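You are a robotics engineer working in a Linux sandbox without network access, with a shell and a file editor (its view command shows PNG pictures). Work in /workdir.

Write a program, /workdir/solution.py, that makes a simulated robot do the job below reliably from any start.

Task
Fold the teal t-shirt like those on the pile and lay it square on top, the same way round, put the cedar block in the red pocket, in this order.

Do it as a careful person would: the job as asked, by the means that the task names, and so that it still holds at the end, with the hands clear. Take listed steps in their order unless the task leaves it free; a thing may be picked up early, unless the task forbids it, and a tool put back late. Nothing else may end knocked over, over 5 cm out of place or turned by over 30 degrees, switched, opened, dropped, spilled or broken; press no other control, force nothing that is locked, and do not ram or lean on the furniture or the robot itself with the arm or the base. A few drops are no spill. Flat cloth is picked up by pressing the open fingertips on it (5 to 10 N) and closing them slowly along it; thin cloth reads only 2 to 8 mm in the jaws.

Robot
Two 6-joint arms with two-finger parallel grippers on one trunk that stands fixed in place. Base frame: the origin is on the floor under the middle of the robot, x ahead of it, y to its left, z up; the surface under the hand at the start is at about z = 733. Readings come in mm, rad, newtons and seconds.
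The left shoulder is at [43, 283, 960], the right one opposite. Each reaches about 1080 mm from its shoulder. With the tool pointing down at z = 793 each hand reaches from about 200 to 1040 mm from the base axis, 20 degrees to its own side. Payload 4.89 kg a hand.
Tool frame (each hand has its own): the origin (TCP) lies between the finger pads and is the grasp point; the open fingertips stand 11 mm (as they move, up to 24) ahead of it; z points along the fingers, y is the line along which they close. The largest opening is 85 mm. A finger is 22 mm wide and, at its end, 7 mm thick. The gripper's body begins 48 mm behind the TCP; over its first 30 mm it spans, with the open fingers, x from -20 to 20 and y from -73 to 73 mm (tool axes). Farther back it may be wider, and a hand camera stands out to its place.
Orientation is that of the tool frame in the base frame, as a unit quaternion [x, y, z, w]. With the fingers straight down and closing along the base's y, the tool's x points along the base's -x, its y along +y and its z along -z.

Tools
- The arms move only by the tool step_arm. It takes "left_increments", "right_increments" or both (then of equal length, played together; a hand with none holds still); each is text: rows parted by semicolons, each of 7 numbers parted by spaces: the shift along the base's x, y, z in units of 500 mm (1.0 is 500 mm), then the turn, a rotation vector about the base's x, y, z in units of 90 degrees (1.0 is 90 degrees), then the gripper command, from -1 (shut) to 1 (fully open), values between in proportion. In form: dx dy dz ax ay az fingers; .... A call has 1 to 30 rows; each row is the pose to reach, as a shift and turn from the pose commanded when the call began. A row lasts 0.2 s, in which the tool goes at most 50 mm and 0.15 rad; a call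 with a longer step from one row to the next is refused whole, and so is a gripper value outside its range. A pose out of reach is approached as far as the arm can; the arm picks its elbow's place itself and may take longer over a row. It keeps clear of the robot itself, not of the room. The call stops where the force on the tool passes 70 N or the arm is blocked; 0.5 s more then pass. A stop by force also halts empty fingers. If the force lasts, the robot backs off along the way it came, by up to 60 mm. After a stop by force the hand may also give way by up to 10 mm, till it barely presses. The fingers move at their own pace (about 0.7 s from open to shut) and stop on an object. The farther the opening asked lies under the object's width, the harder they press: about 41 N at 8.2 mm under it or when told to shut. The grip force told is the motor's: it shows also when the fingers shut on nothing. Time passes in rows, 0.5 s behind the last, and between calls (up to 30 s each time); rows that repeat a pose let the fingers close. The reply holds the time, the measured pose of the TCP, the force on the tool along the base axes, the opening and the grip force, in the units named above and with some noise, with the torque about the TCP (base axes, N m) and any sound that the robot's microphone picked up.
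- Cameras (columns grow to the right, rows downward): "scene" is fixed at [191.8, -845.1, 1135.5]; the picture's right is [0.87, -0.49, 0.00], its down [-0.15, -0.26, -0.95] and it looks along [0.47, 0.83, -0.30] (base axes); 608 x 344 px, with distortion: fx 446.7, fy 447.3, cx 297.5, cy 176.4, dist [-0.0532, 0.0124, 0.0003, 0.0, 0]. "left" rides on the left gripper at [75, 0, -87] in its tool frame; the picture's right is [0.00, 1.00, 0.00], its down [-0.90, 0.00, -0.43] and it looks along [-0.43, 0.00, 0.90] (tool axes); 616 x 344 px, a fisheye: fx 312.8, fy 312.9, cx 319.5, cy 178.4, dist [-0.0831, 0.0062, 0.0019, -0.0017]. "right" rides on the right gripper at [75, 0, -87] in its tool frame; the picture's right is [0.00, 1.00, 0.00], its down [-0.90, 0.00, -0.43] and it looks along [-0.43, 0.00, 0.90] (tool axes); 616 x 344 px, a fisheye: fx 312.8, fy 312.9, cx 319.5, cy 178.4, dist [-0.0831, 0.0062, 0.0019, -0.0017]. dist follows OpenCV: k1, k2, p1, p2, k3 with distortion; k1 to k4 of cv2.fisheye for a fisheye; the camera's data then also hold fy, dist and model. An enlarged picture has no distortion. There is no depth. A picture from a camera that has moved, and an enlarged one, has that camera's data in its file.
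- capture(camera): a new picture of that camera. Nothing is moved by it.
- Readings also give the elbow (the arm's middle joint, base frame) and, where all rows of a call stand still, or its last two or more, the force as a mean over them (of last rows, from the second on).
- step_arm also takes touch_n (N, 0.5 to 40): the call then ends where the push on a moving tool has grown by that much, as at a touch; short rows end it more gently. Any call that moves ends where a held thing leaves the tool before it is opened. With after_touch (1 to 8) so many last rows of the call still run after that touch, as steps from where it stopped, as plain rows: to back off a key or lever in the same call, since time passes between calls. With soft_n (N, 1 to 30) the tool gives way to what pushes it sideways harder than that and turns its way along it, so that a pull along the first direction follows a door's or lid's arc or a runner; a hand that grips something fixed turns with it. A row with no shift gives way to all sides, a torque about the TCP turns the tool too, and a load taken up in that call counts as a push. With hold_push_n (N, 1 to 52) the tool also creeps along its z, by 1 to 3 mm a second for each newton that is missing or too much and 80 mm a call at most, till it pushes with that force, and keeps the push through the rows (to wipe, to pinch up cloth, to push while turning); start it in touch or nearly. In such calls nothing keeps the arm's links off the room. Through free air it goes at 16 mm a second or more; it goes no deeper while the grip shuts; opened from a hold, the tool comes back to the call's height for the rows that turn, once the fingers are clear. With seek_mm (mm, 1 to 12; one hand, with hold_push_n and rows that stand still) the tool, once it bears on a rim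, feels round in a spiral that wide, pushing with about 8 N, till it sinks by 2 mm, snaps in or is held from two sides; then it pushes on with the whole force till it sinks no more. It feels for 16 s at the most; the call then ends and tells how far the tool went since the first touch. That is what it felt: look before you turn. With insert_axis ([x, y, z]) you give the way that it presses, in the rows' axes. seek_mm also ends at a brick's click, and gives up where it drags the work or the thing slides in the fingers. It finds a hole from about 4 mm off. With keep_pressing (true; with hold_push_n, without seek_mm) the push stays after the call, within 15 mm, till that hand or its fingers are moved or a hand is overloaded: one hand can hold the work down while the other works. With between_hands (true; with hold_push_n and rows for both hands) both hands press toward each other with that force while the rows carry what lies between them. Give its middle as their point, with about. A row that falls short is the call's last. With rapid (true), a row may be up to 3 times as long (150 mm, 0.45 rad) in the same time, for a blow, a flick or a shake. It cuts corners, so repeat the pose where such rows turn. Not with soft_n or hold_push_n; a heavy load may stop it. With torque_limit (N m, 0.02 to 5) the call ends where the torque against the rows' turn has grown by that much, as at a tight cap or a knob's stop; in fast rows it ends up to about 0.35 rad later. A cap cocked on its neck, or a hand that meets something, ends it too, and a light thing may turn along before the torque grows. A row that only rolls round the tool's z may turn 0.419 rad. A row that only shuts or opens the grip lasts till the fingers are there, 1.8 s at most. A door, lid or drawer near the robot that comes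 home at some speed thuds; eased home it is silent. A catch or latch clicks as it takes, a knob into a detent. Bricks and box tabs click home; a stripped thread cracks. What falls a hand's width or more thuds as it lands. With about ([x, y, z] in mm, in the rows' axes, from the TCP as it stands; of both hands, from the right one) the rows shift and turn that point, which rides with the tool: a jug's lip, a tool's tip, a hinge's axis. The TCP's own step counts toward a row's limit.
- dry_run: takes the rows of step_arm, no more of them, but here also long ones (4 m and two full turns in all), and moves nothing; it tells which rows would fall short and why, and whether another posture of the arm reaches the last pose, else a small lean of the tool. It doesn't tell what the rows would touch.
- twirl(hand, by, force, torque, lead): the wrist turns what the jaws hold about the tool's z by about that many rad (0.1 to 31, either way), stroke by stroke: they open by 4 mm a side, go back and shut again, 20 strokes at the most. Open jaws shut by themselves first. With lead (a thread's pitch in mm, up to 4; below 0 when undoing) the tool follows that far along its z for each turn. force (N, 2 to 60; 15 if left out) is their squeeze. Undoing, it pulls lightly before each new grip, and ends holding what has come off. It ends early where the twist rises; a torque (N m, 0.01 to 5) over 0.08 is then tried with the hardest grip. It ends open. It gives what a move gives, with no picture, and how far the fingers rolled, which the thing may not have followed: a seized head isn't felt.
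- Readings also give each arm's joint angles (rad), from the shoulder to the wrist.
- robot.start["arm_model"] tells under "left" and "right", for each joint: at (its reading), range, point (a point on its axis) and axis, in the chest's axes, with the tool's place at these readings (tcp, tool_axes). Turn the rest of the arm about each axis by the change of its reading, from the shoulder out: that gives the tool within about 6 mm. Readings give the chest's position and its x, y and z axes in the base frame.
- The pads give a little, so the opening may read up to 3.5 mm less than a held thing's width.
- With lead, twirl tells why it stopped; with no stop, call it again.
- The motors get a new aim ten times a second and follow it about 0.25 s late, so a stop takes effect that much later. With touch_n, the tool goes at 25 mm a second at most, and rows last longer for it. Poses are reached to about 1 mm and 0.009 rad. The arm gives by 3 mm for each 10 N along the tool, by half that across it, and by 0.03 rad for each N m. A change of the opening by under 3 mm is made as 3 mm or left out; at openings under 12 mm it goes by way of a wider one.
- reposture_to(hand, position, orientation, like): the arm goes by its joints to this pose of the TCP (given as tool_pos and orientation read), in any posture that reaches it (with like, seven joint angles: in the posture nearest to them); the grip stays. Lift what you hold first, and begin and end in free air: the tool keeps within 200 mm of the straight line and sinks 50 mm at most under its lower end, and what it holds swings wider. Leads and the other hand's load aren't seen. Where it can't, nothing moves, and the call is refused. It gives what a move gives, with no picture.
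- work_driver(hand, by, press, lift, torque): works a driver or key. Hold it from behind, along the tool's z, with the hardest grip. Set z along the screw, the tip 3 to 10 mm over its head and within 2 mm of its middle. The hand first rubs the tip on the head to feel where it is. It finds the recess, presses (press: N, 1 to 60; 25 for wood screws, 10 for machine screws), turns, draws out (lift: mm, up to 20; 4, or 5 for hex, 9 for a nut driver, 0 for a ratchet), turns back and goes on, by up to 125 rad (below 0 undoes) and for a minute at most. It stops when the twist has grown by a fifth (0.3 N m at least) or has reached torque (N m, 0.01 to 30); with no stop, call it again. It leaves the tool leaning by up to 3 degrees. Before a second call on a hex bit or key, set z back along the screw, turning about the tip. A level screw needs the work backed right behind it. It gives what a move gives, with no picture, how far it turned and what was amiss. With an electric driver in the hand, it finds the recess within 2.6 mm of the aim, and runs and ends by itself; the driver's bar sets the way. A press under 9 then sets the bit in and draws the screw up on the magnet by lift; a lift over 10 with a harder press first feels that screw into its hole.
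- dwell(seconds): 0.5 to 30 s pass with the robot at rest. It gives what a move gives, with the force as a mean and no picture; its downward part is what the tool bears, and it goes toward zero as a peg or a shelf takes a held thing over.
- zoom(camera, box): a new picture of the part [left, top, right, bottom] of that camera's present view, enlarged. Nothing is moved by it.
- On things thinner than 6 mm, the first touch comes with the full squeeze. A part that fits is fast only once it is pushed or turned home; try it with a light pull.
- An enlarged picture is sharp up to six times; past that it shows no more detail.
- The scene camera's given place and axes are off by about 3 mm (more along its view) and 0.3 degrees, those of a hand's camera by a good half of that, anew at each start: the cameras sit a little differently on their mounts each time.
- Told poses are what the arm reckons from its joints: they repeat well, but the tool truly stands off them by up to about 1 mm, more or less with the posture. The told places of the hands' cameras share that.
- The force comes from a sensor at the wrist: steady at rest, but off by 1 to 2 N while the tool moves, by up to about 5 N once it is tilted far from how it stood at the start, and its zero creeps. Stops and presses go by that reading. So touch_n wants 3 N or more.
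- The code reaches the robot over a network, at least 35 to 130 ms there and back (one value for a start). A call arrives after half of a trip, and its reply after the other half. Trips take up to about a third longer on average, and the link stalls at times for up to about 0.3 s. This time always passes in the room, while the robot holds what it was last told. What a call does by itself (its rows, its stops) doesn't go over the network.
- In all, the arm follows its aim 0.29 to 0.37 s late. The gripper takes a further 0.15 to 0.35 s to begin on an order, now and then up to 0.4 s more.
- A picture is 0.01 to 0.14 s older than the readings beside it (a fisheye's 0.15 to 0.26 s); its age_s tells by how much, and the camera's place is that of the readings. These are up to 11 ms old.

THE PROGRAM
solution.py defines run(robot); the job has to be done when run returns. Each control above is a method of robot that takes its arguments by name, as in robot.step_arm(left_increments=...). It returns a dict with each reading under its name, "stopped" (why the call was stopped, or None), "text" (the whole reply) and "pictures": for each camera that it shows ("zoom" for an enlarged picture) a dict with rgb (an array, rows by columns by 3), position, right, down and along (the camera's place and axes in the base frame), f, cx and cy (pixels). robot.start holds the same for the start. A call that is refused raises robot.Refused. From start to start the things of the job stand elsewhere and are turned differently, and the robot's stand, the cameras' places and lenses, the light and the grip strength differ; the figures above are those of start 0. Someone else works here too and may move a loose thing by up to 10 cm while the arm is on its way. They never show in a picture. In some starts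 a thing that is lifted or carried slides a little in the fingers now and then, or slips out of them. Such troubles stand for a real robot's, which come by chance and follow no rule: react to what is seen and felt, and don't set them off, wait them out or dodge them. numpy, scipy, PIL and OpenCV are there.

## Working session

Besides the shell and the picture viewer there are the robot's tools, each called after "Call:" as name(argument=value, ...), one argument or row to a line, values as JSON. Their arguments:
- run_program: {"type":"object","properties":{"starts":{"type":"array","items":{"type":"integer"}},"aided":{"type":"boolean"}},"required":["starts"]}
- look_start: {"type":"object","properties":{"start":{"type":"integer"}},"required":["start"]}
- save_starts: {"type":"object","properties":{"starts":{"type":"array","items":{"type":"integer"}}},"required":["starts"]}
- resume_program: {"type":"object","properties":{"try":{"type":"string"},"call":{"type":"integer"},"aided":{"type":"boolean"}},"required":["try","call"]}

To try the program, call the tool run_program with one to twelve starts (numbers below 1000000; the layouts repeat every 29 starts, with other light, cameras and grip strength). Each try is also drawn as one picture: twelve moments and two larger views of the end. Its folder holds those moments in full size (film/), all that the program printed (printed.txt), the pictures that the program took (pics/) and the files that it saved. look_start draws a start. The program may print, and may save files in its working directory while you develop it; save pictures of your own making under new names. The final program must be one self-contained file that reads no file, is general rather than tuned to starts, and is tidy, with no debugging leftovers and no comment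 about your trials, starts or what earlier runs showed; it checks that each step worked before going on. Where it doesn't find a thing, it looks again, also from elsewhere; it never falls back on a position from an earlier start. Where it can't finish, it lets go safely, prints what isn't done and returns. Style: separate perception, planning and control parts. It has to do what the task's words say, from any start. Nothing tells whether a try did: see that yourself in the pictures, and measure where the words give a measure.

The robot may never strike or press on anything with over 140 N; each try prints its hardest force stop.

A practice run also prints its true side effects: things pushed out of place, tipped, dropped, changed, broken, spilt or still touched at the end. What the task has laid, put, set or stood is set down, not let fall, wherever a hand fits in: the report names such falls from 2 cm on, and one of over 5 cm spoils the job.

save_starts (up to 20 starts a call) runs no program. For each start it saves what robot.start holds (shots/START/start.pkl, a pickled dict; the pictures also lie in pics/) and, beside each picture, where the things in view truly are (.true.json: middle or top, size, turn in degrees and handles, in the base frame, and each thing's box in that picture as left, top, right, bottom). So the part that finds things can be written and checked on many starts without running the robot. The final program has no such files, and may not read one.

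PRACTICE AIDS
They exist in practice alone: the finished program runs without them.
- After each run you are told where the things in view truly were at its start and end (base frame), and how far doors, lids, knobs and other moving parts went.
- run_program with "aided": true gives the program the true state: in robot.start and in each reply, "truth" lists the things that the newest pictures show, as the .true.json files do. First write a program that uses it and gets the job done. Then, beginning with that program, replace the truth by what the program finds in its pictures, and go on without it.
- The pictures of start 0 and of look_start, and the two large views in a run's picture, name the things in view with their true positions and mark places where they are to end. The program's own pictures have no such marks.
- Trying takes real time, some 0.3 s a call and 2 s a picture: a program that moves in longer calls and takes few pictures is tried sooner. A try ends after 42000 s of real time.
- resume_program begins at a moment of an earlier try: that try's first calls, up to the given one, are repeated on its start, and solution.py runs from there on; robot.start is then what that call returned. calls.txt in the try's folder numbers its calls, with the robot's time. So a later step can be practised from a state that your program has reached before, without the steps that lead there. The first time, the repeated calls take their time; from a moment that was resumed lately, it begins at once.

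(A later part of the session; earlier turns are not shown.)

View /workdir/dev/v.jpg

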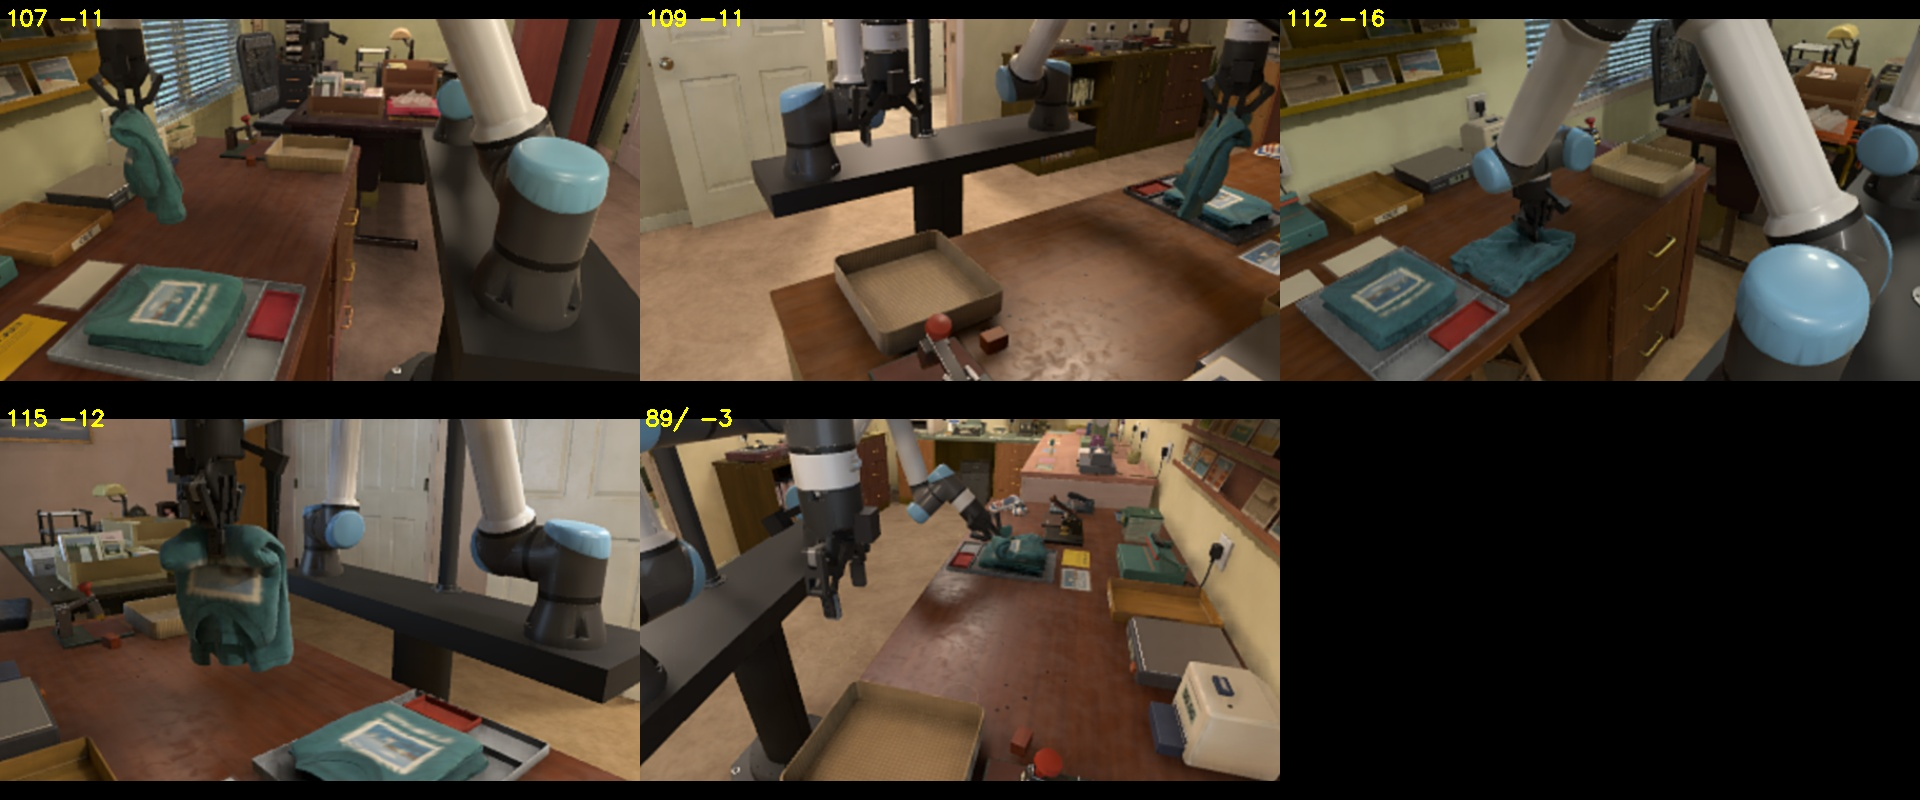

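```bash
cd /workdir; ls; ls dev dev/parts runs | head -150; wc -l dev/parts/*; cat dev/parts/a_head.py dev/parts/b_see.py
```

```text
dev
pics
runs
shots
solution.py
start0
dev:
__pycache__
build.py
ed.py
exp_A.py
exp_A2.py
exp_B.py
exp_B2.py
fake.py
geo.py
lib.py
m2.py
mont0.jpg
mont1.jpg
mont2.jpg
mont3.jpg
mont4.jpg
mont5.jpg
o1.jpg
o2.jpg
offline.py
parts
parts_015
show.py
t.py
t1.py
t2.py
t3.py
t4.py
t5.py
tab.py
tail.py
v.jpg
var.py

dev/parts:
a_head.py
b_see.py
c_plan.py
d_ctl.py
e_job.py

runs:
002_start1
004_start14
005_start11
006_start11
006_start40
006_start69
006_start98
007_start11
007_start127
007_start156
007_start185
007_start214
007_start40
007_start69
007_start98
008_start11
008_start127
008_start156
008_start40
008_start69
008_start98
009_start11
010_start11
010_start127
010_start156
010_start185
010_start214
010_start40
010_start69
010_start98
011_start11
011_start127
011_start156
011_start40
011_start69
011_start98
012_start0
012_start10
012_start16
012_start18
012_start2
012_start21
012_start24
012_start25
012_start6
012_start8
013_start29
013_start30
013_start32
013_start39
013_start41
013_start46
014_start60
014_start62
014_start68
014_start70
014_start73
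014_start74
014_start75
014_start77
014_start78
014_start80
014_start83
014_start86
015_start103
015_start107
015_start109
015_start112
015_start115
015_start89
015_start97
015_start99
   87 dev/parts/a_head.py
  350 dev/parts/b_see.py
  280 dev/parts/c_plan.py
  139 dev/parts/d_ctl.py
  324 dev/parts/e_job.py
 1180 total
"""Fold the teal t-shirt, lay it on the pile, then put the cedar block in the red pocket.

The shirt is folded in four moves:
  1. Both hands lift it by one fold line and lay it face down across the desk. That shakes it
     out and leaves the first side folded in.
  2. They fold the second side in, by its sleeve and its hem corner.
  3. They bring the hem up to the shoulders.
  4. The left hand gathers that fold into a stiff ridge and turns the packet over onto the pile.

Lengths are in mm and angles in degrees, in the base frame.
"""
from contextlib import suppress
from dataclasses import dataclass, replace
from itertools import combinations

import cv2
import numpy as np
from scipy import ndimage
from scipy.optimize import least_squares
from scipy.spatial import cKDTree
from scipy.spatial.transform import Rotation

HANDS = ("left", "right")
SIDE = {"left": 1, "right": -1}
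OTHER = {"left": "right", "right": "left"}
UP = np.array([0.0, 0.0, 1.0])
ROUGH_DESK_Z = 733.0
FULL_GAP = 85.0
FINGER_LENGTH = 23.0  # from the TCP to the nearly shut fingertips

# Half the outline of a t-shirt as (way from the hem, way from the middle line); it is scaled to fit.
HALF_PATTERN = np.array([(0, 0), (0, 166), (268, 166), (247, 205), (343, 257),
                         (402, 161), (433, 72), (448, 56), (437, 28), (435, 0)], float)
# Length, width and height of the block, by the face that it lies on.
BLOCK_STANCES = ((40, 26, 28), (40, 28, 26), (28, 26, 40))


class Trouble(Exception):
    """A step did not go as planned."""


def unit(vector):
    return np.asarray(vector, float) / np.linalg.norm(vector)


def heading(vector):
    return float(np.degrees(np.arctan2(vector[1], vector[0])))


def direction(angle):
    return np.array([np.cos(np.radians(angle)), np.sin(np.radians(angle))])


def left_of(vector):
    return np.array([-vector[1], vector[0]])


def wrap(angle, period=360.0):
    return (angle + period / 2) % period - period / 2


def at_height(point, z):
    return np.array([point[0], point[1], z], float)


@dataclass
class Frame:
    """Axes in the plane of the desk."""
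    origin: np.ndarray
    along: np.ndarray
    across: np.ndarray

    @staticmethod
    def turned(origin, angle):
        return Frame(np.asarray(origin, float), direction(angle), direction(angle + 90))

    def point(self, along, across=0.0):
        return self.origin + along * self.along + across * self.across

    def local(self, points):
        return (np.asarray(points) - self.origin) @ np.array([self.along, self.across]).T

    def facing(self, way):
        """The same axes, with `across` on the side of `way`."""
        return self if self.across @ way >= 0 else replace(self, across=-self.across)


# ---------------------------------------------------------------------------------------------
# Perception
# ---------------------------------------------------------------------------------------------

class Picture:
    """A picture from a hand camera, with the part of it that the gripper leaves clear."""

    def __init__(self, camera, tcp, rotation, gap):
        self.camera = camera
        self.position = np.asarray(camera["position"], float)
        self.rgb = np.asarray(camera["rgb"], np.float32)
        self.clear = np.zeros(self.rgb.shape[:2], np.uint8)
        self.clear[2:-2, 2:-2] = 1
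        half = gap / 2
        finger = [(15, half - 4, 28 - gap / 8), (15, half + 11, 28 - gap / 8),
                  (15, half - 4, -30), (22, half + 34, -38)]
        palm = [(22, 0, -34), (22, half + 34, -22), (22, half + 40, -75), (40, 0, -75)]
        for part in (finger, palm):
            for side in (1, -1):
                corners = [(x * face, y * side, z) for x, y, z in part for face in (1, -1)]
                columns, rows, _ = self.project(tcp + rotation.apply(corners))
                cv2.fillConvexPoly(self.clear, cv2.convexHull(np.int32(np.c_[columns, rows])), 0)

    def project(self, points):
        """Columns and rows of points, and how far they lie off the lens's axis (rad)."""
        camera = self.camera
        x, y, z = ((points - self.position) @ np.asarray(camera[axis]) for axis in ("right", "down", "along"))
        radius = np.hypot(x, y) + 1e-9
        angle = np.arctan2(radius, z)
        bent = angle * np.polyval([*camera["dist"][::-1], 1.0], angle ** 2)
        return (camera["cx"] + camera["f"] * bent * x / radius,
                camera["cy"] + camera["fy"] * bent * y / radius, angle)

    def sample(self, points):
        """Colours at a grid of points, and which of them are in view."""
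        columns, rows, angle = (np.float32(values) for values in self.project(points))
        seen = (cv2.remap(self.clear, columns, rows, cv2.INTER_NEAREST) > 0) & (angle < 0.98)
        return cv2.remap(self.rgb, columns, rows, cv2.INTER_LINEAR), seen


class TopView:
    """A level plane seen from above, each cell from the picture that looks at it most steeply."""

    def __init__(self, pictures, z, frame, reach, cell=2.0):
        self.cell = cell
        along, across = (np.arange(-r, r + cell / 2, cell) for r in np.broadcast_to(reach, 2))
        self.points = frame.origin + along[:, None, None] * frame.along + across[None, :, None] * frame.across
        grid = np.dstack([self.points, np.full(self.points.shape[:2], z)])
        self.rgb = np.zeros(grid.shape, np.float32)
        best = np.zeros(grid.shape[:2])
        for picture in pictures:
            colours, seen = picture.sample(grid)
            steepness = seen * (picture.position[2] - z) / np.linalg.norm(grid - picture.position, axis=2)
            self.rgb[steepness > best] = colours[steepness > best]
            best = np.maximum(best, steepness)
        self.seen = best > 0

    @staticmethod
    def around(pictures, z, centre, reach, cell=2.0):
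        return TopView(pictures, z, Frame.turned(centre[:2], 0), reach, cell)

    def teal(self):
        red, green, blue = np.moveaxis(cv2.GaussianBlur(self.rgb, (0, 0), 0.8), 2, 0)
        mask = (green - red > 0.07 * (green + red) + 1) & (blue > 0.62 * green) & (blue < 1.4 * green)
        return ndimage.binary_opening(mask & self.seen)

    def wood(self):
        return (self.rgb[..., 0] > 1.25 * self.rgb[..., 1]) & self.seen

    def patches(self, mask, least_area):
        """The connected parts of a mask that are large enough, largest first."""
        labels, _ = ndimage.label(mask)
        areas = np.bincount(labels.ravel())[1:] * self.cell ** 2
        return [labels == k + 1 for k in np.argsort(-areas) if areas[k] >= least_area]

    def cloths(self, least_area=8000):
        """Every teal piece in view, largest first."""
        teal = self.teal()
        outside = self.seen & ~ndimage.binary_fill_holes(teal)
        ground = np.any([np.zeros_like(teal), *self.patches(outside, 16000)], axis=0)
        beside_ground = ndimage.binary_dilation(ground) & ndimage.binary_erosion(self.seen, iterations=3)
        pieces = []
        for patch in self.patches(self.seen & ~ground, least_area):
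            white = patch & (self.rgb[..., 0] > 1.15 * np.median(self.rgb[patch, 1])) & ~teal
            white &= ndimage.binary_erosion(patch, iterations=4)
            if teal[patch].mean() > 0.4:
                pieces.append(Cloth(self.points[patch], self.points[patch & beside_ground],
                                    self.points[white], self.cell))
        return pieces


@dataclass
class Cloth:
    """Points of a piece of cloth: all over it, on its outline and on its print."""
    points: np.ndarray
    outline: np.ndarray
    printed: np.ndarray
    cell: float

    @property
    def area(self):
        return len(self.points) * self.cell ** 2

    @property
    def middle(self):
        return self.points.mean(axis=0)

    @property
    def face_up(self):
        return len(self.printed) * self.cell ** 2 > 600


def cloth_near(view, place):
    pieces = [piece for piece in view.cloths() if np.linalg.norm(piece.points - place, axis=1).min() < 110]
    if not pieces:
        raise Trouble("the cloth is not where it was expected")
    return min(pieces, key=lambda piece: np.linalg.norm(piece.middle - place))


def find_shirt_and_pile(view):
    """The spread shirt and the pile are the two teal things with a print; None unless both show."""
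    printed = [piece for piece in view.cloths(20000) if piece.face_up]
    if len(printed) < 2 or printed[0].area < 100000:
        return None
    return printed[0], max(printed[1:], key=lambda piece: len(piece.printed))


def print_height(pictures, place, heights):
    """The height at which the pictures agree best on the print near a place."""
    scores = []
    for z in heights:
        views = [TopView.around([picture], z, place, 60) for picture in pictures]
        matches = []
        for first, second in combinations(views, 2):
            both = first.seen & second.seen
            if both.mean() > 0.5:
                matches.append(np.corrcoef(first.rgb[both, 0], second.rgb[both, 0])[0, 1])
        scores.append(np.mean(matches) if matches else -1.0)
    if max(scores) < 0.3:
        raise Trouble("the pictures do not agree on a height")
    return float(heights[int(np.argmax(scores))])


class Pattern:
    """The outline of a t-shirt, to be laid over outline points."""

    def __init__(self):
        corners = np.vstack([HALF_PATTERN, HALF_PATTERN[-2::-1] * (1, -1)])
        edges = [np.linspace(a, b, int(np.linalg.norm(b - a)), endpoint=False) for a, b in zip(corners, corners[1:])]
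        self.points = np.vstack(edges)
        self.normals = np.vstack([np.tile(left_of(unit(edge[1] - edge[0])), (len(edge), 1)) for edge in edges])
        self.tree = cKDTree(self.points)

    def misses(self, frame, scale, outline):
        """How far each point lies outside the pattern."""
        local = frame.local(outline) / scale
        distance, nearest = self.tree.query(local)
        outward = np.sum((local - self.points[nearest]) * self.normals[nearest], axis=1)
        return scale * np.where(distance < 2, outward, np.copysign(distance, outward))

    def fit(self, frame, scale, outline, free_scale=False):
        """The frame (hem middle, toward the collar) and scale nearest to a guess, and their cost."""
        def unpack(values):
            turned = Frame.turned(values[:2], values[2] / 4)
            size = values[3] / 200 if free_scale else scale
            return replace(turned, origin=turned.point(-220 * size)), size

        values = np.r_[frame.point(220 * scale), 4 * heading(frame.along), 200 * scale]
        for tolerance in (20, 6, 2.5):
            result = least_squares(lambda v: self.misses(*unpack(v), outline), values,
                                   loss="cauchy", f_scale=tolerance, max_nfev=25)
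            values = result.x
        fitted, size = unpack(values)
        return fitted.facing(frame.across), size, result.cost


PATTERN = Pattern()


@dataclass
class Shirt:
    """A spread shirt. `rumpled` tells for each side (+1, -1 across) how much outline is out of place."""
    frame: Frame
    scale: float
    rumpled: dict
    cloth: Cloth


def read_shirt(cloth):
    rough = heading(cloth.printed.mean(axis=0) - cloth.middle)
    guesses = [Frame.turned(cloth.middle - 225 * direction(rough + turn), rough + turn) for turn in (-20, 0, 20)]
    frame, scale, _ = min((PATTERN.fit(guess, 1.0, cloth.outline[::2], free_scale=True) for guess in guesses),
                          key=lambda fit: fit[2])
    astray = np.clip((np.abs(PATTERN.misses(frame, scale, cloth.outline)) - 6) / 10, 0, 1) * cloth.cell
    across = frame.local(cloth.outline)[:, 1]
    return Shirt(frame, scale, {side: float(astray[across * side > 0].sum()) for side in (1, -1)}, cloth)


@dataclass
class Rectangle:
    """A frame in the middle of a thing, with its size along and across."""
    frame: Frame
    length: float
    width: float


def edge_line(local, axis, sign, span):
    """Slope and offset of the outermost edge toward sign * axis, over a span of the other axis."""
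    out, run = sign * local[:, axis], local[:, 1 - axis]
    stations = [s for s in np.arange(*span, 4.0) if np.any(np.abs(run - s) <= 2)]
    if len(stations) < 4:
        raise Trouble("an edge is not in view")
    reach = np.array([sign * out[np.abs(run - s) <= 2].max() for s in stations])
    return least_squares(lambda line: np.polyval(line, stations) - reach, [0.0, np.median(reach)],
                         loss="soft_l1", f_scale=1.5).x


def read_rectangle(points, rough_heading):
    """The rectangle through the straight middle parts of a patch's four edges."""
    centre, _, angle = cv2.minAreaRect(np.float32(points))
    frame = Frame.turned(centre, rough_heading + wrap(angle - rough_heading, 90))
    for _ in range(2):
        local = frame.local(points)
        half = np.ptp(local, axis=0) / 2
        ends = [edge_line(local, 0, sign, (-0.8 * half[1], 0.8 * half[1])) for sign in (1, -1)]
        sides = [edge_line(local, 1, sign, (-0.8 * half[0], 0.8 * half[0])) for sign in (1, -1)]
        slope = np.average([sides[0][0] + sides[1][0], -ends[0][0] - ends[1][0]], weights=half ** 2) / 2
        frame = Frame.turned(frame.point((ends[0][1] + ends[1][1]) / 2, (sides[0][1] + sides[1][1]) / 2),
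                             heading(frame.along) + np.degrees(slope))
    return Rectangle(frame, ends[0][1] - ends[1][1], sides[0][1] - sides[1][1])


@dataclass
class Strip:
    """A shirt with both sides folded in."""
    frame: Frame  # hem middle, toward the collar
    length: float  # up to the neck
    width: float
    corners: list  # of the hem


def read_strip(cloth, collar):
    outline = read_rectangle(cloth.points, collar)
    local = outline.frame.local(cloth.points)
    ends = []
    for sign, share in ((-1, 0.42), (1, 0.25)):
        span = sorted((0.1 * sign * outline.length, 0.45 * sign * outline.length))
        end = edge_line(local, 0, sign, (-share * outline.width, share * outline.width))
        sides = [np.polyval(edge_line(local, 1, side, span), end[1]) for side in (1, -1)]
        ends.append([outline.frame.point(np.polyval(end, side), side) for side in sides])
    hem, neck = np.mean(ends, axis=1)
    return Strip(Frame.turned(hem, heading(neck - hem)), np.linalg.norm(neck - hem), outline.width, ends[0])


def chest_sample(pictures, z, shirt):
    """What the shirt looks like where it will show once it is folded."""
    chest = Frame.turned(shirt.frame.point(322 * shirt.scale), heading(shirt.frame.along))
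    return TopView(pictures, z, chest, (74, 60)).rgb[..., 0]


def collar_heading(pictures, z, pile, chest):
    """Which of the pile's four sides has the collar: the turn at which it looks like the shirt's chest."""
    def likeness(angle):
        top = TopView(pictures, z, Frame.turned(pile.frame.origin, angle), (100, 86)).rgb[..., 0]
        return cv2.matchTemplate(top, chest, cv2.TM_CCOEFF_NORMED).max()
    return wrap(max((heading(pile.frame.along) + turn for turn in (0, 90, 180, 270)), key=likeness))


def cloth_has_moved(before, now, z, place):
    """Whether new pictures show cloth where the old ones showed the desk, or the other way round."""
    old, new = (TopView.around(pictures, z, place, 100) for pictures in (before, now))
    changed = ndimage.binary_opening(old.teal() & new.wood() | old.wood() & new.teal(), iterations=3)
    return changed.sum() * old.cell ** 2 > 1200


def find_pocket(pictures, z, near):
    """The deep red rectangle near the pile, with its long side along; None if it does not show."""
    view = TopView.around(pictures, z, near, 330)
    red, green, blue = np.moveaxis(cv2.GaussianBlur(view.rgb, (0, 0), 1) + 4, 2, 0)
    redness = np.log(red / green)
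    grey = (np.abs(redness) < 0.3) & (np.abs(np.log(blue / green)) < 0.35) & view.seen
    found = []
    for level in np.arange(0.5, 1.3, 0.1):
        for patch in view.patches(ndimage.binary_opening(redness > level, iterations=2), 3500):
            patch = ndimage.binary_fill_holes(patch)
            centre, size, angle = cv2.minAreaRect(np.float32(view.points[patch]))
            rim = ndimage.binary_dilation(patch, iterations=8) & ~patch
            filled = patch.sum() * view.cell ** 2 / np.prod(np.add(size, view.cell))
            if 85 < max(size) < 135 and 42 < min(size) < 80 and filled > 0.8 and view.seen[rim].all() \
                    and grey[rim].mean() > 0.1:
                found.append(Rectangle(Frame.turned(centre, angle + 90 * (size[1] > size[0])), max(size), min(size)))
    return found[len(found) // 2] if found else None


@dataclass
class Block:
    frame: Frame  # along its longer side
    size: tuple  # length, width, height
    top_z: float
    contrast: float


def face_contrast(view, length, width):
    """For each cell: by how much an orange rectangle there stands out from the wood on all four sides."""
    red, green, blue = np.moveaxis(np.log(view.rgb + 3), 2, 0)
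    glow = 1.5 * red - 0.5 * green
    wood = np.float32((red - green > 0.2) & view.seen)

    def mean(image, size, shift=(0, 0)):
        smooth = ndimage.uniform_filter(image, [2 * int(s / view.cell / 2) + 1 for s in size])
        return ndimage.shift(smooth, -np.array(shift) / view.cell, order=1) if np.any(shift) else smooth

    steps = []
    for sign in (1, -1):
        for size, way, half in (((4, 0.8 * width), (sign, 0), length / 2), ((0.8 * length, 4), (0, sign), width / 2)):
            inner, outer = (mean(glow, size, np.multiply(way, half + offset)) for offset in (-3, 3))
            steps.append(np.minimum(inner - outer, 0.5))
    face, border, round_about = (0.8 * length, 0.8 * width), (length + 12, width + 12), (100, 100)
    wood_redness = mean((red - green) * wood, round_about) / (mean(wood, round_about) + 1e-6)
    cedar = (mean(red - green, face) > np.maximum(wood_redness + 0.02, 0.4)) & (mean(green - blue, face) > 0.12)
    even = mean(glow ** 2, face) - mean(glow, face) ** 2 < 0.1 ** 2
    whole = mean(np.float32(view.seen), border) > 0.99
    fits = cedar & even & whole & (mean(wood, border) > 0.85)
    return (0.7 * np.min(steps, axis=0) + 0.3 * np.mean(steps, axis=0)) * fits, whole


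def best_face(pictures, ground_z, near, reach, cell, angles, stances, skip=()):
    """The place, turn and stance of the block on which the pictures agree best, away from places to skip."""
    best = None
    for size in stances:
        for angle in angles:
            views = [TopView([p], ground_z + size[2], Frame.turned(near, angle), reach, cell) for p in pictures]
            contrasts, wholes = zip(*(face_contrast(view, *size[:2]) for view in views))
            score = sum(contrasts) / np.maximum(sum(wholes), min(len(pictures), 2))
            for place in skip:
                score[np.linalg.norm(views[0].points - place, axis=2) < 40] = 0
            peak = np.unravel_index(np.argmax(score), score.shape)
            if best is None or score[peak] > best.contrast:
                best = Block(Frame.turned(views[0].points[peak], angle), size, ground_z + size[2], float(score[peak]))
    return best


def find_block(pictures, ground_z, near, reach, skip=()):
    """The block within reach of a place, by its top face; None if it does not show."""
    rough = best_face(pictures, ground_z, near, reach, 2.5, range(0, 180, 20), BLOCK_STANCES[::2], skip)
    angles = heading(rough.frame.along) + np.arange(-15, 16, 3)
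    block = best_face(pictures, ground_z, rough.frame.origin, 44, 1.0, angles, BLOCK_STANCES)
    return block if block.contrast > 0.08 else None
```

```bash
cd /workdir; cat dev/parts/c_plan.py
```

```text
# ---------------------------------------------------------------------------------------------
# Planning
# ---------------------------------------------------------------------------------------------

TOOL_DOWN = Rotation.from_quat([0, 1, 0, 0])
ARM_BASE = {hand: np.array([60.0, 420.0 * SIDE[hand], 960.0]) for hand in HANDS}
TOOL_LENGTH, WRIST_LINK, WRIST_OFFSET = 242.0, 100.0, 134.0
LONGEST_STRETCH = 798.0  # from the shoulder to the wrist, with the elbow still bent

PINCH_LEAN = 24.0  # the most that a hand may lean and still pinch flat cloth
FOLD_GAP = 42.0  # of a pinch on a fold line
EDGE_GAP = 34.0  # of a pinch on an edge
EDGE_INSET = 14.0  # from that edge to the middle of the pinch
SLEEVE_GAP = 36.0
SLEEVE_INSET = 22.0
SLEEVE_SHIFT = 4.0
SLEEVE_SLACK = 30.0
HEM_SLACK = 44.0
FOLD_TAKE_UP = 5.0  # the cloth that goes into half the bend of a fold
RIDGE_GAP = 84.0
RIDGE_INSET = 32.0  # the same for the wide pinch that gathers the packet's fold
RIDGE_TO_MIDDLE = 36.0  # from the fingertips on that ridge to the packet's middle once it has unrolled
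HEM_OVER = 12.0  # how far past the neck the fingertips go with the hem
HEM_HEIGHT = 34.0
SIDE_LEAN = 40.0
HEM_LEAN = 30.0
COMB = 0.0
PAT = 1
BLOCK_GRIP_HEIGHT = 10.0  # of the fingertips over the block's foot
SLOW = 0
PILE_TO_WORK = 374.0  # from the pile's middle to that of a shirt laid beside it, with room for the hands
# The way that carries an edge over a fold and lays it out taut, as (way on, height) in shares of its span.
OVER_FOLD = ((0, 0), (0.1, 0.13), (0.28, 0.29), (0.46, 0.33), (0.68, 0.19), (0.9, 0.03), (1, 0))
LAY_LEAN = 45.0


@dataclass
class Pose:
    """Where the fingertips meet, how the tool is turned and how wide it is open."""
    tip: np.ndarray
    rotation: Rotation
    gap: float

    @staticmethod
    def upright(point, z, yaw, gap):
        """Fingers down, the camera behind them as seen along yaw, closing across yaw."""
        return Pose(at_height(point, z), Rotation.from_euler("z", yaw, degrees=True) * TOOL_DOWN, gap)

    @property
    def tcp(self):
        return self.backed(FINGER_LENGTH).tip

    def backed(self, way):
        return replace(self, tip=self.tip - self.rotation.apply(UP * way))

    def shifted(self, shift=(0, 0), up=0.0):
        return replace(self, tip=self.tip + at_height(shift, up))

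    def opened(self, gap):
        return replace(self, gap=gap)

    def leaning(self, toward, angle, about=None):
        """The fingers swung to point toward a level direction, about their tips or another point."""
        swing = Rotation.from_rotvec(np.cross(at_height(unit(toward[:2]), 0), UP) * np.radians(angle))
        about = self.tip if about is None else about
        return Pose(about + swing.apply(self.tip - about), swing * self.rotation, self.gap)


def reaches(hand, pose):
    fingers = pose.rotation.apply(UP)
    wrist = pose.tcp - TOOL_LENGTH * fingers - ARM_BASE[hand]
    swing = np.degrees(np.arcsin(min(1.0, WRIST_OFFSET / np.linalg.norm(wrist[:2]))))
    elbow_axis = at_height(direction(heading(wrist) + SIDE[hand] * swing + 90), 0)
    forearm_end = wrist - WRIST_LINK * unit(np.cross(fingers, elbow_axis)) + SIDE[hand] * WRIST_OFFSET * elbow_axis
    return np.linalg.norm(forearm_end) < LONGEST_STRETCH


def in_reach(hand, pose, toward=None, about=None):
    """The pose, leaning no more than the arm needs to get there."""
    toward = pose.tip - ARM_BASE[hand] if toward is None else toward
    for angle in range(0, 56, 2):
        leaning = pose.leaning(toward, angle, about)
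        if reaches(hand, leaning):
            return leaning
    raise Trouble(f"the {hand} hand does not reach far enough")


def viewpoint(hand, place, z, height, aside=0.0):
    """A pose from which the hand's camera sees a place clear of the fingers."""
    pose = Pose.upright(place[:2] + np.array([52 - 0.21 * height, aside]), z + height, 0, FULL_GAP)
    return in_reach(hand, pose, about=at_height(place, z))


def over_fold(start, end):
    """Points on the way over a fold, each with the share of the span that lies behind it."""
    return [(start + share * (end - start) + UP * height * np.linalg.norm(end - start), share)
            for share, height in OVER_FOLD]


def trailing(hand, pose, way, angle):
    """The pose with its fingers trailing behind along a way, by as much of an angle as the arm allows."""
    for lean in np.arange(angle, 0, -2.0):
        if reaches(hand, pose.leaning(-way, lean)):
            return pose.leaning(-way, lean).shifted(up=0.3 * lean)
    return in_reach(hand, pose)


def work_area(shirt, pile):
    """Axes away from the robot and to its left, at the near end of the free place that the shirt lies on."""
    desk = Frame.turned(shirt.frame.point(225 * shirt.scale), wrap(heading(pile.frame.along), 90))
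    front = desk.local(shirt.cloth.points)[:, 0].min()
    to_pile = desk.local(pile.frame.origin)[1]
    aside = np.clip(to_pile - np.sign(to_pile) * PILE_TO_WORK, -100, 100)
    return replace(desk, origin=desk.point(front, aside))


@dataclass
class FirstGrips:
    """The two pinches on the first fold line, and the pull that brings the far one within reach."""
    near_hand: str
    near: Pose
    far: Pose
    away: np.ndarray
    pull: np.ndarray


def plan_first_grips(frame, scale, width, desk, z):
    """Pinches at the hem and the shoulder, on the side of the shirt that `frame.across` points to."""
    line = width / 2 + FOLD_TAKE_UP
    shoulder = scale * np.interp(line / scale, HALF_PATTERN[6:3:-1, 1], HALF_PATTERN[6:3:-1, 0])
    near, far = sorted((frame.point(24, line), frame.point(shoulder - 15, line)), key=lambda p: p @ desk.along)
    far_hand = "left" if frame.across @ desk.across > 0 else "right"
    away = unit(far - near)
    near_pose, far_pose = (Pose.upright(point, z, heading(away), FOLD_GAP) for point in (near, far))
    outward = unit(near - frame.point(235 * scale))
    for way in range(0, 260, 10):
        if reaches(far_hand, far_pose.shifted(way * outward, 40).leaning(away, PINCH_LEAN)):
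            return FirstGrips(OTHER[far_hand], near_pose, far_pose, away, outward * (way + 25 * (way > 0)))
    raise Trouble("the shirt lies too far away")


def plan_first_fold(held, hang, shirt_middle, desk, z):
    """Lift the shirt by its fold line, turn it across the desk and lay it face down, away from the robot."""
    bar = held["left"].tip[:2] - held["right"].tip[:2]
    middle = held["right"].tip[:2] + bar / 2
    turn = wrap(heading(desk.across) - heading(bar))
    yaw = wrap(heading(bar), 180)

    def both(centre, height, share):
        half = direction(heading(bar) + share * turn) * (np.linalg.norm(bar) / 2 + 2)
        return {hand: in_reach(hand, Pose.upright(centre + SIDE[hand] * half, z + height, yaw + share * turn, 0))
                for hand in HANDS}

    inward = shirt_middle - middle
    end = hang - 28
    start = desk.point(end - hang - 72)
    lift = [both(middle + 0.05 * inward, 60, 0),
            both(middle + 0.6 * inward - 40 * desk.along, 0.56 * hang, 0.05),
            both(shirt_middle - 80 * desk.along, 0.92 * hang, 0.25),
            both((shirt_middle + start) / 2 - 30 * desk.along, hang + 80, 0.62),
            both(start, hang + 95, 1)]
    lay = [both(desk.point(end - back), height, 1)
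           for back, height in ((hang + 72, hang + 10), (hang - 8, hang - 22), (0.53 * hang, 0.49 * hang), (40, 41), (0, 11))]
    return lift, lay


def plan_second_grips(frame, scale, cloth, z):
    """Pinches on the hem corner and the sleeve tip of the side that `frame.across` points away from."""
    local = frame.local(cloth.points)
    sleeve = local[local[:, 0] > 230 * scale]
    depth = sleeve[:, 1].min()
    tip = sleeve[sleeve[:, 1] < depth + 4, 0].mean()
    sleeve_grip = frame.point(tip + SLEEVE_SHIFT, depth + SLEEVE_INSET)
    hem_grip = frame.point(20, local[np.abs(local[:, 0] - 22) < 6, 1].min() + EDGE_INSET)
    sleeve_hand = "left" if frame.along[1] > 0 else "right"
    yaw = heading(-frame.along)
    return sleeve_hand, {sleeve_hand: Pose.upright(sleeve_grip, z, yaw, SLEEVE_GAP),
                         OTHER[sleeve_hand]: Pose.upright(hem_grip, z, yaw, EDGE_GAP)}


def side_by_side(middle, away, half, z, gap, far_hand):
    """Both hands close together, one beyond the other and leaning apart, closing across `away`."""
    far = Pose.upright(middle + half * away, z, heading(away), gap).leaning(-away, 4)
    near = Pose.upright(middle - half * away, z, heading(away), gap).leaning(away, 21)
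    for extra in range(0, 30, 2):
        poses = {far_hand: far.leaning(away, extra), OTHER[far_hand]: near.leaning(away, extra)}
        if all(reaches(hand, pose.shifted(up=40)) for hand, pose in poses.items()):
            break
    return poses, extra


def far_hand_at(middle):
    return "left" if middle[1] > 0 else "right"


def plan_pull(frame, scale, width, desk, z):
    """How far to draw the shirt in, so that both hands will reach both of its ends."""
    room = desk.local(frame.point(220 * scale, -width / 2))[0] + 20
    for pull in np.arange(0, room, 10):
        ends = [frame.point(along, -pull) for along in (10, 410 * scale)]
        far_hand = far_hand_at(np.mean(ends, axis=0))
        if all(side_by_side(end, frame.across, width / 2 - 20, z, 0, far_hand)[1] <= 2 for end in ends):
            return pull
    return max(room, 0.0)


def plan_second_fold(frame, grips, sleeve_hand, line, pull, z):
    """Draw the shirt in, then carry its near side over a fold that lies `line` from the middle."""
    way = [{} for _ in OVER_FOLD]
    for hand, grip in grips.items():
        along, across = frame.local(grip.tip[:2])
        start = at_height(frame.point(along, across - pull), z + 10)
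        landing = -across - 2 * line - (SLEEVE_SLACK if hand == sleeve_hand else HEM_SLACK) - pull
        end = at_height(frame.point(along, landing), z + (18 if hand == sleeve_hand else 11))
        for poses, (point, share) in zip(way, over_fold(start, end)):
            poses[hand] = trailing(hand, Pose(point, grip.rotation, 0), frame.across, SIDE_LEAN * share)
    return way


def plan_hem_fold(strip, desk, z):
    """Pinches near both corners of the strip's hem, and the way that lays them on its shoulders."""
    frame = strip.frame.facing(desk.along)
    far_hand = far_hand_at(frame.point(strip.length / 2))
    near, far = sorted(strip.corners, key=lambda corner: corner @ frame.across)
    half = max(np.linalg.norm(far - near) / 2 - 24, 56)
    start = at_height(frame.point(EDGE_INSET), z + 4)
    end = at_height(frame.point(strip.length + HEM_OVER), z + HEM_HEIGHT)
    grips, _ = side_by_side(start[:2], unit(far - near), half, z, EDGE_GAP, far_hand)
    way = []
    for point, share in over_fold(start, end)[1:]:
        poses, _ = side_by_side(point[:2], frame.across, half + 3, point[2], 0, far_hand)
        way.append({hand: trailing(hand, pose, frame.along, HEM_LEAN * max(0.0, 2 * share - 1))
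                    for hand, pose in poses.items()})
    return grips, way


def plan_ridge_grip(packet, z):
    """The wide pinch over the middle of the packet's fold; `packet.frame.along` points to its open end."""
    point = packet.frame.point(RIDGE_INSET - packet.length / 2)
    yaw = wrap(heading(packet.frame.across), 180)
    return in_reach("left", Pose.upright(point, z, yaw, RIDGE_GAP), direction(yaw)), yaw


def plan_stacking(packet, yaw, pile, z, pile_z):
    """Lift the packet by its ridge, and lay it on the pile open end first with its other face up."""
    grip = packet.frame.point(RIDGE_INSET - packet.length / 2)
    inward, collar = packet.frame.along, pile.frame.along
    hang = packet.length - 40
    end = pile.frame.point(-RIDGE_TO_MIDDLE)
    end_yaw = yaw + wrap(heading(-collar) - heading(inward))
    lift = [Pose.upright(grip + 15 * inward, z + 55, yaw, 0),
            Pose.upright(grip + 0.4 * hang * inward, z + 0.85 * hang, yaw, 0),
            Pose.upright(grip + 0.8 * hang * inward, pile_z + hang + 40, yaw, 0),
            Pose.upright(end + hang * collar, pile_z + hang + 32, end_yaw, 0)]
    lay = []
    for share in (0, 0.15, 0.35, 0.6, 0.85, 1):
        height = hang * (0.6 * (1 - share) + 0.4 * np.sqrt(1 - share ** 2)) + 14 + 8 * share
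        pose = Pose.upright(end + hang * (1 - share) * collar, pile_z + height, end_yaw, 0)
        lay.append(pose.leaning(collar, LAY_LEAN * min(1.0, 1.3 * share)))
    return ([{"left": in_reach("left", pose)} for pose in way] for way in (lift, lay))


def plan_pats(pile, z):
    """Open fingertips all over the top of the pile, from the collar out to the fold."""
    yaw = wrap(heading(pile.frame.along), 180)
    places = [pile.frame.point(along * pile.length, across * pile.width * (-1) ** row)
              for row, along in enumerate((0.3, 0.1, -0.1, -0.27, -0.41)) for across in (-0.19, 0, 0.19)
              if across or row % 3]
    return [in_reach("left", Pose.upright(place, z, yaw, FULL_GAP)) for place in places]


def plan_block_grip(hand, block, long_way):
    """Fingers on the block's two ends or on its two sides."""
    closing = block.frame.along if long_way else block.frame.across
    yaw = wrap(heading(closing) - 90 + 25 * SIDE[hand], 180) - 25 * SIDE[hand]
    span = block.size[0 if long_way else 1]
    grip = Pose.upright(block.frame.origin, block.top_z - block.size[2] + BLOCK_GRIP_HEIGHT, yaw, span + 18)
    return in_reach(hand, grip, direction(yaw)), span
```

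```bash
cd /workdir; cat dev/parts/d_ctl.py
```

```text
# ---------------------------------------------------------------------------------------------
# Control
# ---------------------------------------------------------------------------------------------

ROWS_A_CALL = 30
TURN_A_ROW = 0.12  # rad


def fingertip_lag(gap):
    """How far the open fingertips stand behind the place where they meet."""
    return 57 - np.sqrt(57 ** 2 - (gap / 2 - 6.3) ** 2)


class Hands:
    """Moves the two hands and reads their sensors. A way is a list of {hand: Pose}."""

    def __init__(self, robot):
        self.robot = robot
        self.reading = robot.start
        self.asked_gap = {hand: min(self.gap(hand), FULL_GAP) for hand in HANDS}

    def gap(self, hand):
        return self.reading[f"{hand}_finger_gap"]

    def holds(self, hand):
        return self.gap(hand) > self.asked_gap[hand] + 0.7 and self.reading[f"{hand}_grasp_force"] > 5

    def pose(self, hand):
        rotation = Rotation.from_quat(self.reading[f"{hand}_orientation"])
        tcp = np.array(self.reading[f"{hand}_tool_pos"], float)
        return Pose(tcp, rotation, self.asked_gap[hand]).backed(-FINGER_LENGTH)

    def poses(self, hands=HANDS):
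        return {hand: self.pose(hand) for hand in hands}

    def _row_text(self, hand, pose):
        now = self.pose(hand)
        turn = (pose.rotation * now.rotation.inv()).as_rotvec() / (np.pi / 2)
        fingers = np.clip(2 * pose.gap / FULL_GAP - 1, -1, 1)
        return " ".join(f"{value:.5f}" for value in (*(pose.tcp - now.tcp) / 500, *turn, fingers))

    def _play(self, rows, **options):
        """Run rows in one call; returns why it was stopped, or None."""
        increments = {f"{hand}_increments": ";".join(self._row_text(hand, row[hand]) for row in rows)
                      for hand in rows[0]}
        try:
            self.reading = self.robot.step_arm(**increments, **options)
        except self.robot.Refused as refusal:
            raise Trouble(f"a move was refused: {refusal}") from refusal
        self.asked_gap.update({hand: pose.gap for hand, pose in rows[-1].items()})
        return self.reading["stopped"]

    def _rows(self, way, stride):
        now = self.poses({hand for poses in way for hand in poses})
        rows = []
        for poses in way:
            goal = {**now, **poses}
            turns = {hand: (goal[hand].rotation * now[hand].rotation.inv()).as_rotvec() for hand in now}
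            count = max(max(np.linalg.norm(goal[hand].tcp - now[hand].tcp) / stride,
                            np.linalg.norm(turns[hand]) / TURN_A_ROW) for hand in now)
            for share in np.linspace(0, 1, int(count) + 2)[1:]:
                rows.append({hand: Pose(pose.tip + share * (goal[hand].tip - pose.tip),
                                        Rotation.from_rotvec(share * turns[hand]) * pose.rotation, goal[hand].gap)
                             for hand, pose in now.items()})
            now = goal
        return rows

    def follow(self, way, stride=44.0, tolerance=18.0):
        """Go along a way, `stride` mm a row, and make sure that the hands got there."""
        rows = self._rows(way, stride)
        for first in range(0, len(rows), ROWS_A_CALL):
            part = rows[first:first + ROWS_A_CALL]
            stopped = self._play(part)
            if stopped:
                raise Trouble(f"a move was cut short: {stopped}")
            if any(np.linalg.norm(self.pose(hand).tip - pose.tip) > tolerance for hand, pose in part[-1].items()):
                raise Trouble("a hand did not get where it was sent")

    def move(self, poses, stride=44.0):
        self.follow([poses], stride)

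    def move_toward(self, poses, stride=44.0):
        """Like move, where it does not matter if the arms fall short."""
        self.follow([poses], stride, np.inf)

    def touch_down(self, hand, depth, force=4.0):
        """Sink until something pushes back."""
        rows = self._rows([{hand: self.pose(hand).shifted(up=-depth)}], max(4.0, depth / (ROWS_A_CALL - 1)))
        if not self._play(rows, touch_n=force):
            raise Trouble(f"the {hand} hand felt nothing under it")

    def pinch(self, hands):
        """Press the open fingertips on the cloth just below them and close them along it."""
        if SLOW:
            return self.gather(hands)
        for hand in hands:
            self.touch_down(hand, 34)
        self._play([{hand: pose.shifted(up=-2) for hand, pose in self.poses(hands).items()}])
        self._play([{hand: pose.shifted(up=fingertip_lag(pose.gap) - 1.7).opened(0)
                     for hand, pose in self.poses(hands).items()}])
        self._confirm_cloth(hands)

    def gather(self, hands):
        """Like a pinch, from wide open: the hands rise as their fingertips swing forward."""
        columns = {}
        steps = int((max(self.asked_gap[hand] for hand in hands) - 14) / 6)
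        for hand in hands:
            self.touch_down(hand, 56)
        for hand, start in self.poses(hands).items():
            gaps = np.linspace(start.gap, 18, steps + 1)
            poses = [start.backed(fingertip_lag(start.gap) - fingertip_lag(before) + 0.1 * k).opened(gap)
                     for k, (before, gap) in enumerate(zip(gaps, gaps[1:]), 1)]
            columns[hand] = [start] * 3 + poses + [poses[-1].opened(0)]
        self._play([dict(zip(columns, row)) for row in zip(*columns.values())], hold_push_n=9)
        self._confirm_cloth(hands)

    def _confirm_cloth(self, hands):
        self._play([{hand: pose.shifted(up=7) for hand, pose in self.poses(hands).items()}] * 3)
        if any(self.gap(hand) < 0.7 for hand in hands):
            raise Trouble("a pinch missed the cloth")

    def let_go(self, hands, gap=28.0, stroke=None):
        """Open and draw back; `stroke` gives hands that first brush a curled edge flat."""
        self.move_toward({hand: pose.opened(gap) for hand, pose in self.poses(hands).items()})
        brushed = {hand: pose.shifted((stroke or {}).get(hand, (0, 0))) for hand, pose in self.poses(hands).items()}
        drawn = {hand: pose.backed(40) for hand, pose in brushed.items()}
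        self.follow([brushed, drawn, {hand: pose.shifted(up=35) for hand, pose in drawn.items()}], 22, np.inf)

    def pictures(self, hands):
        self.reading = self.robot.dwell(seconds=0.5)
        poses = self.poses(hands)
        return [Picture(self.robot.capture(camera=hand)["pictures"][hand], pose.tcp, pose.rotation, self.gap(hand))
                for hand, pose in poses.items()]

    def look_from(self, poses):
        self.move_toward(poses)
        return self.pictures(poses)
```

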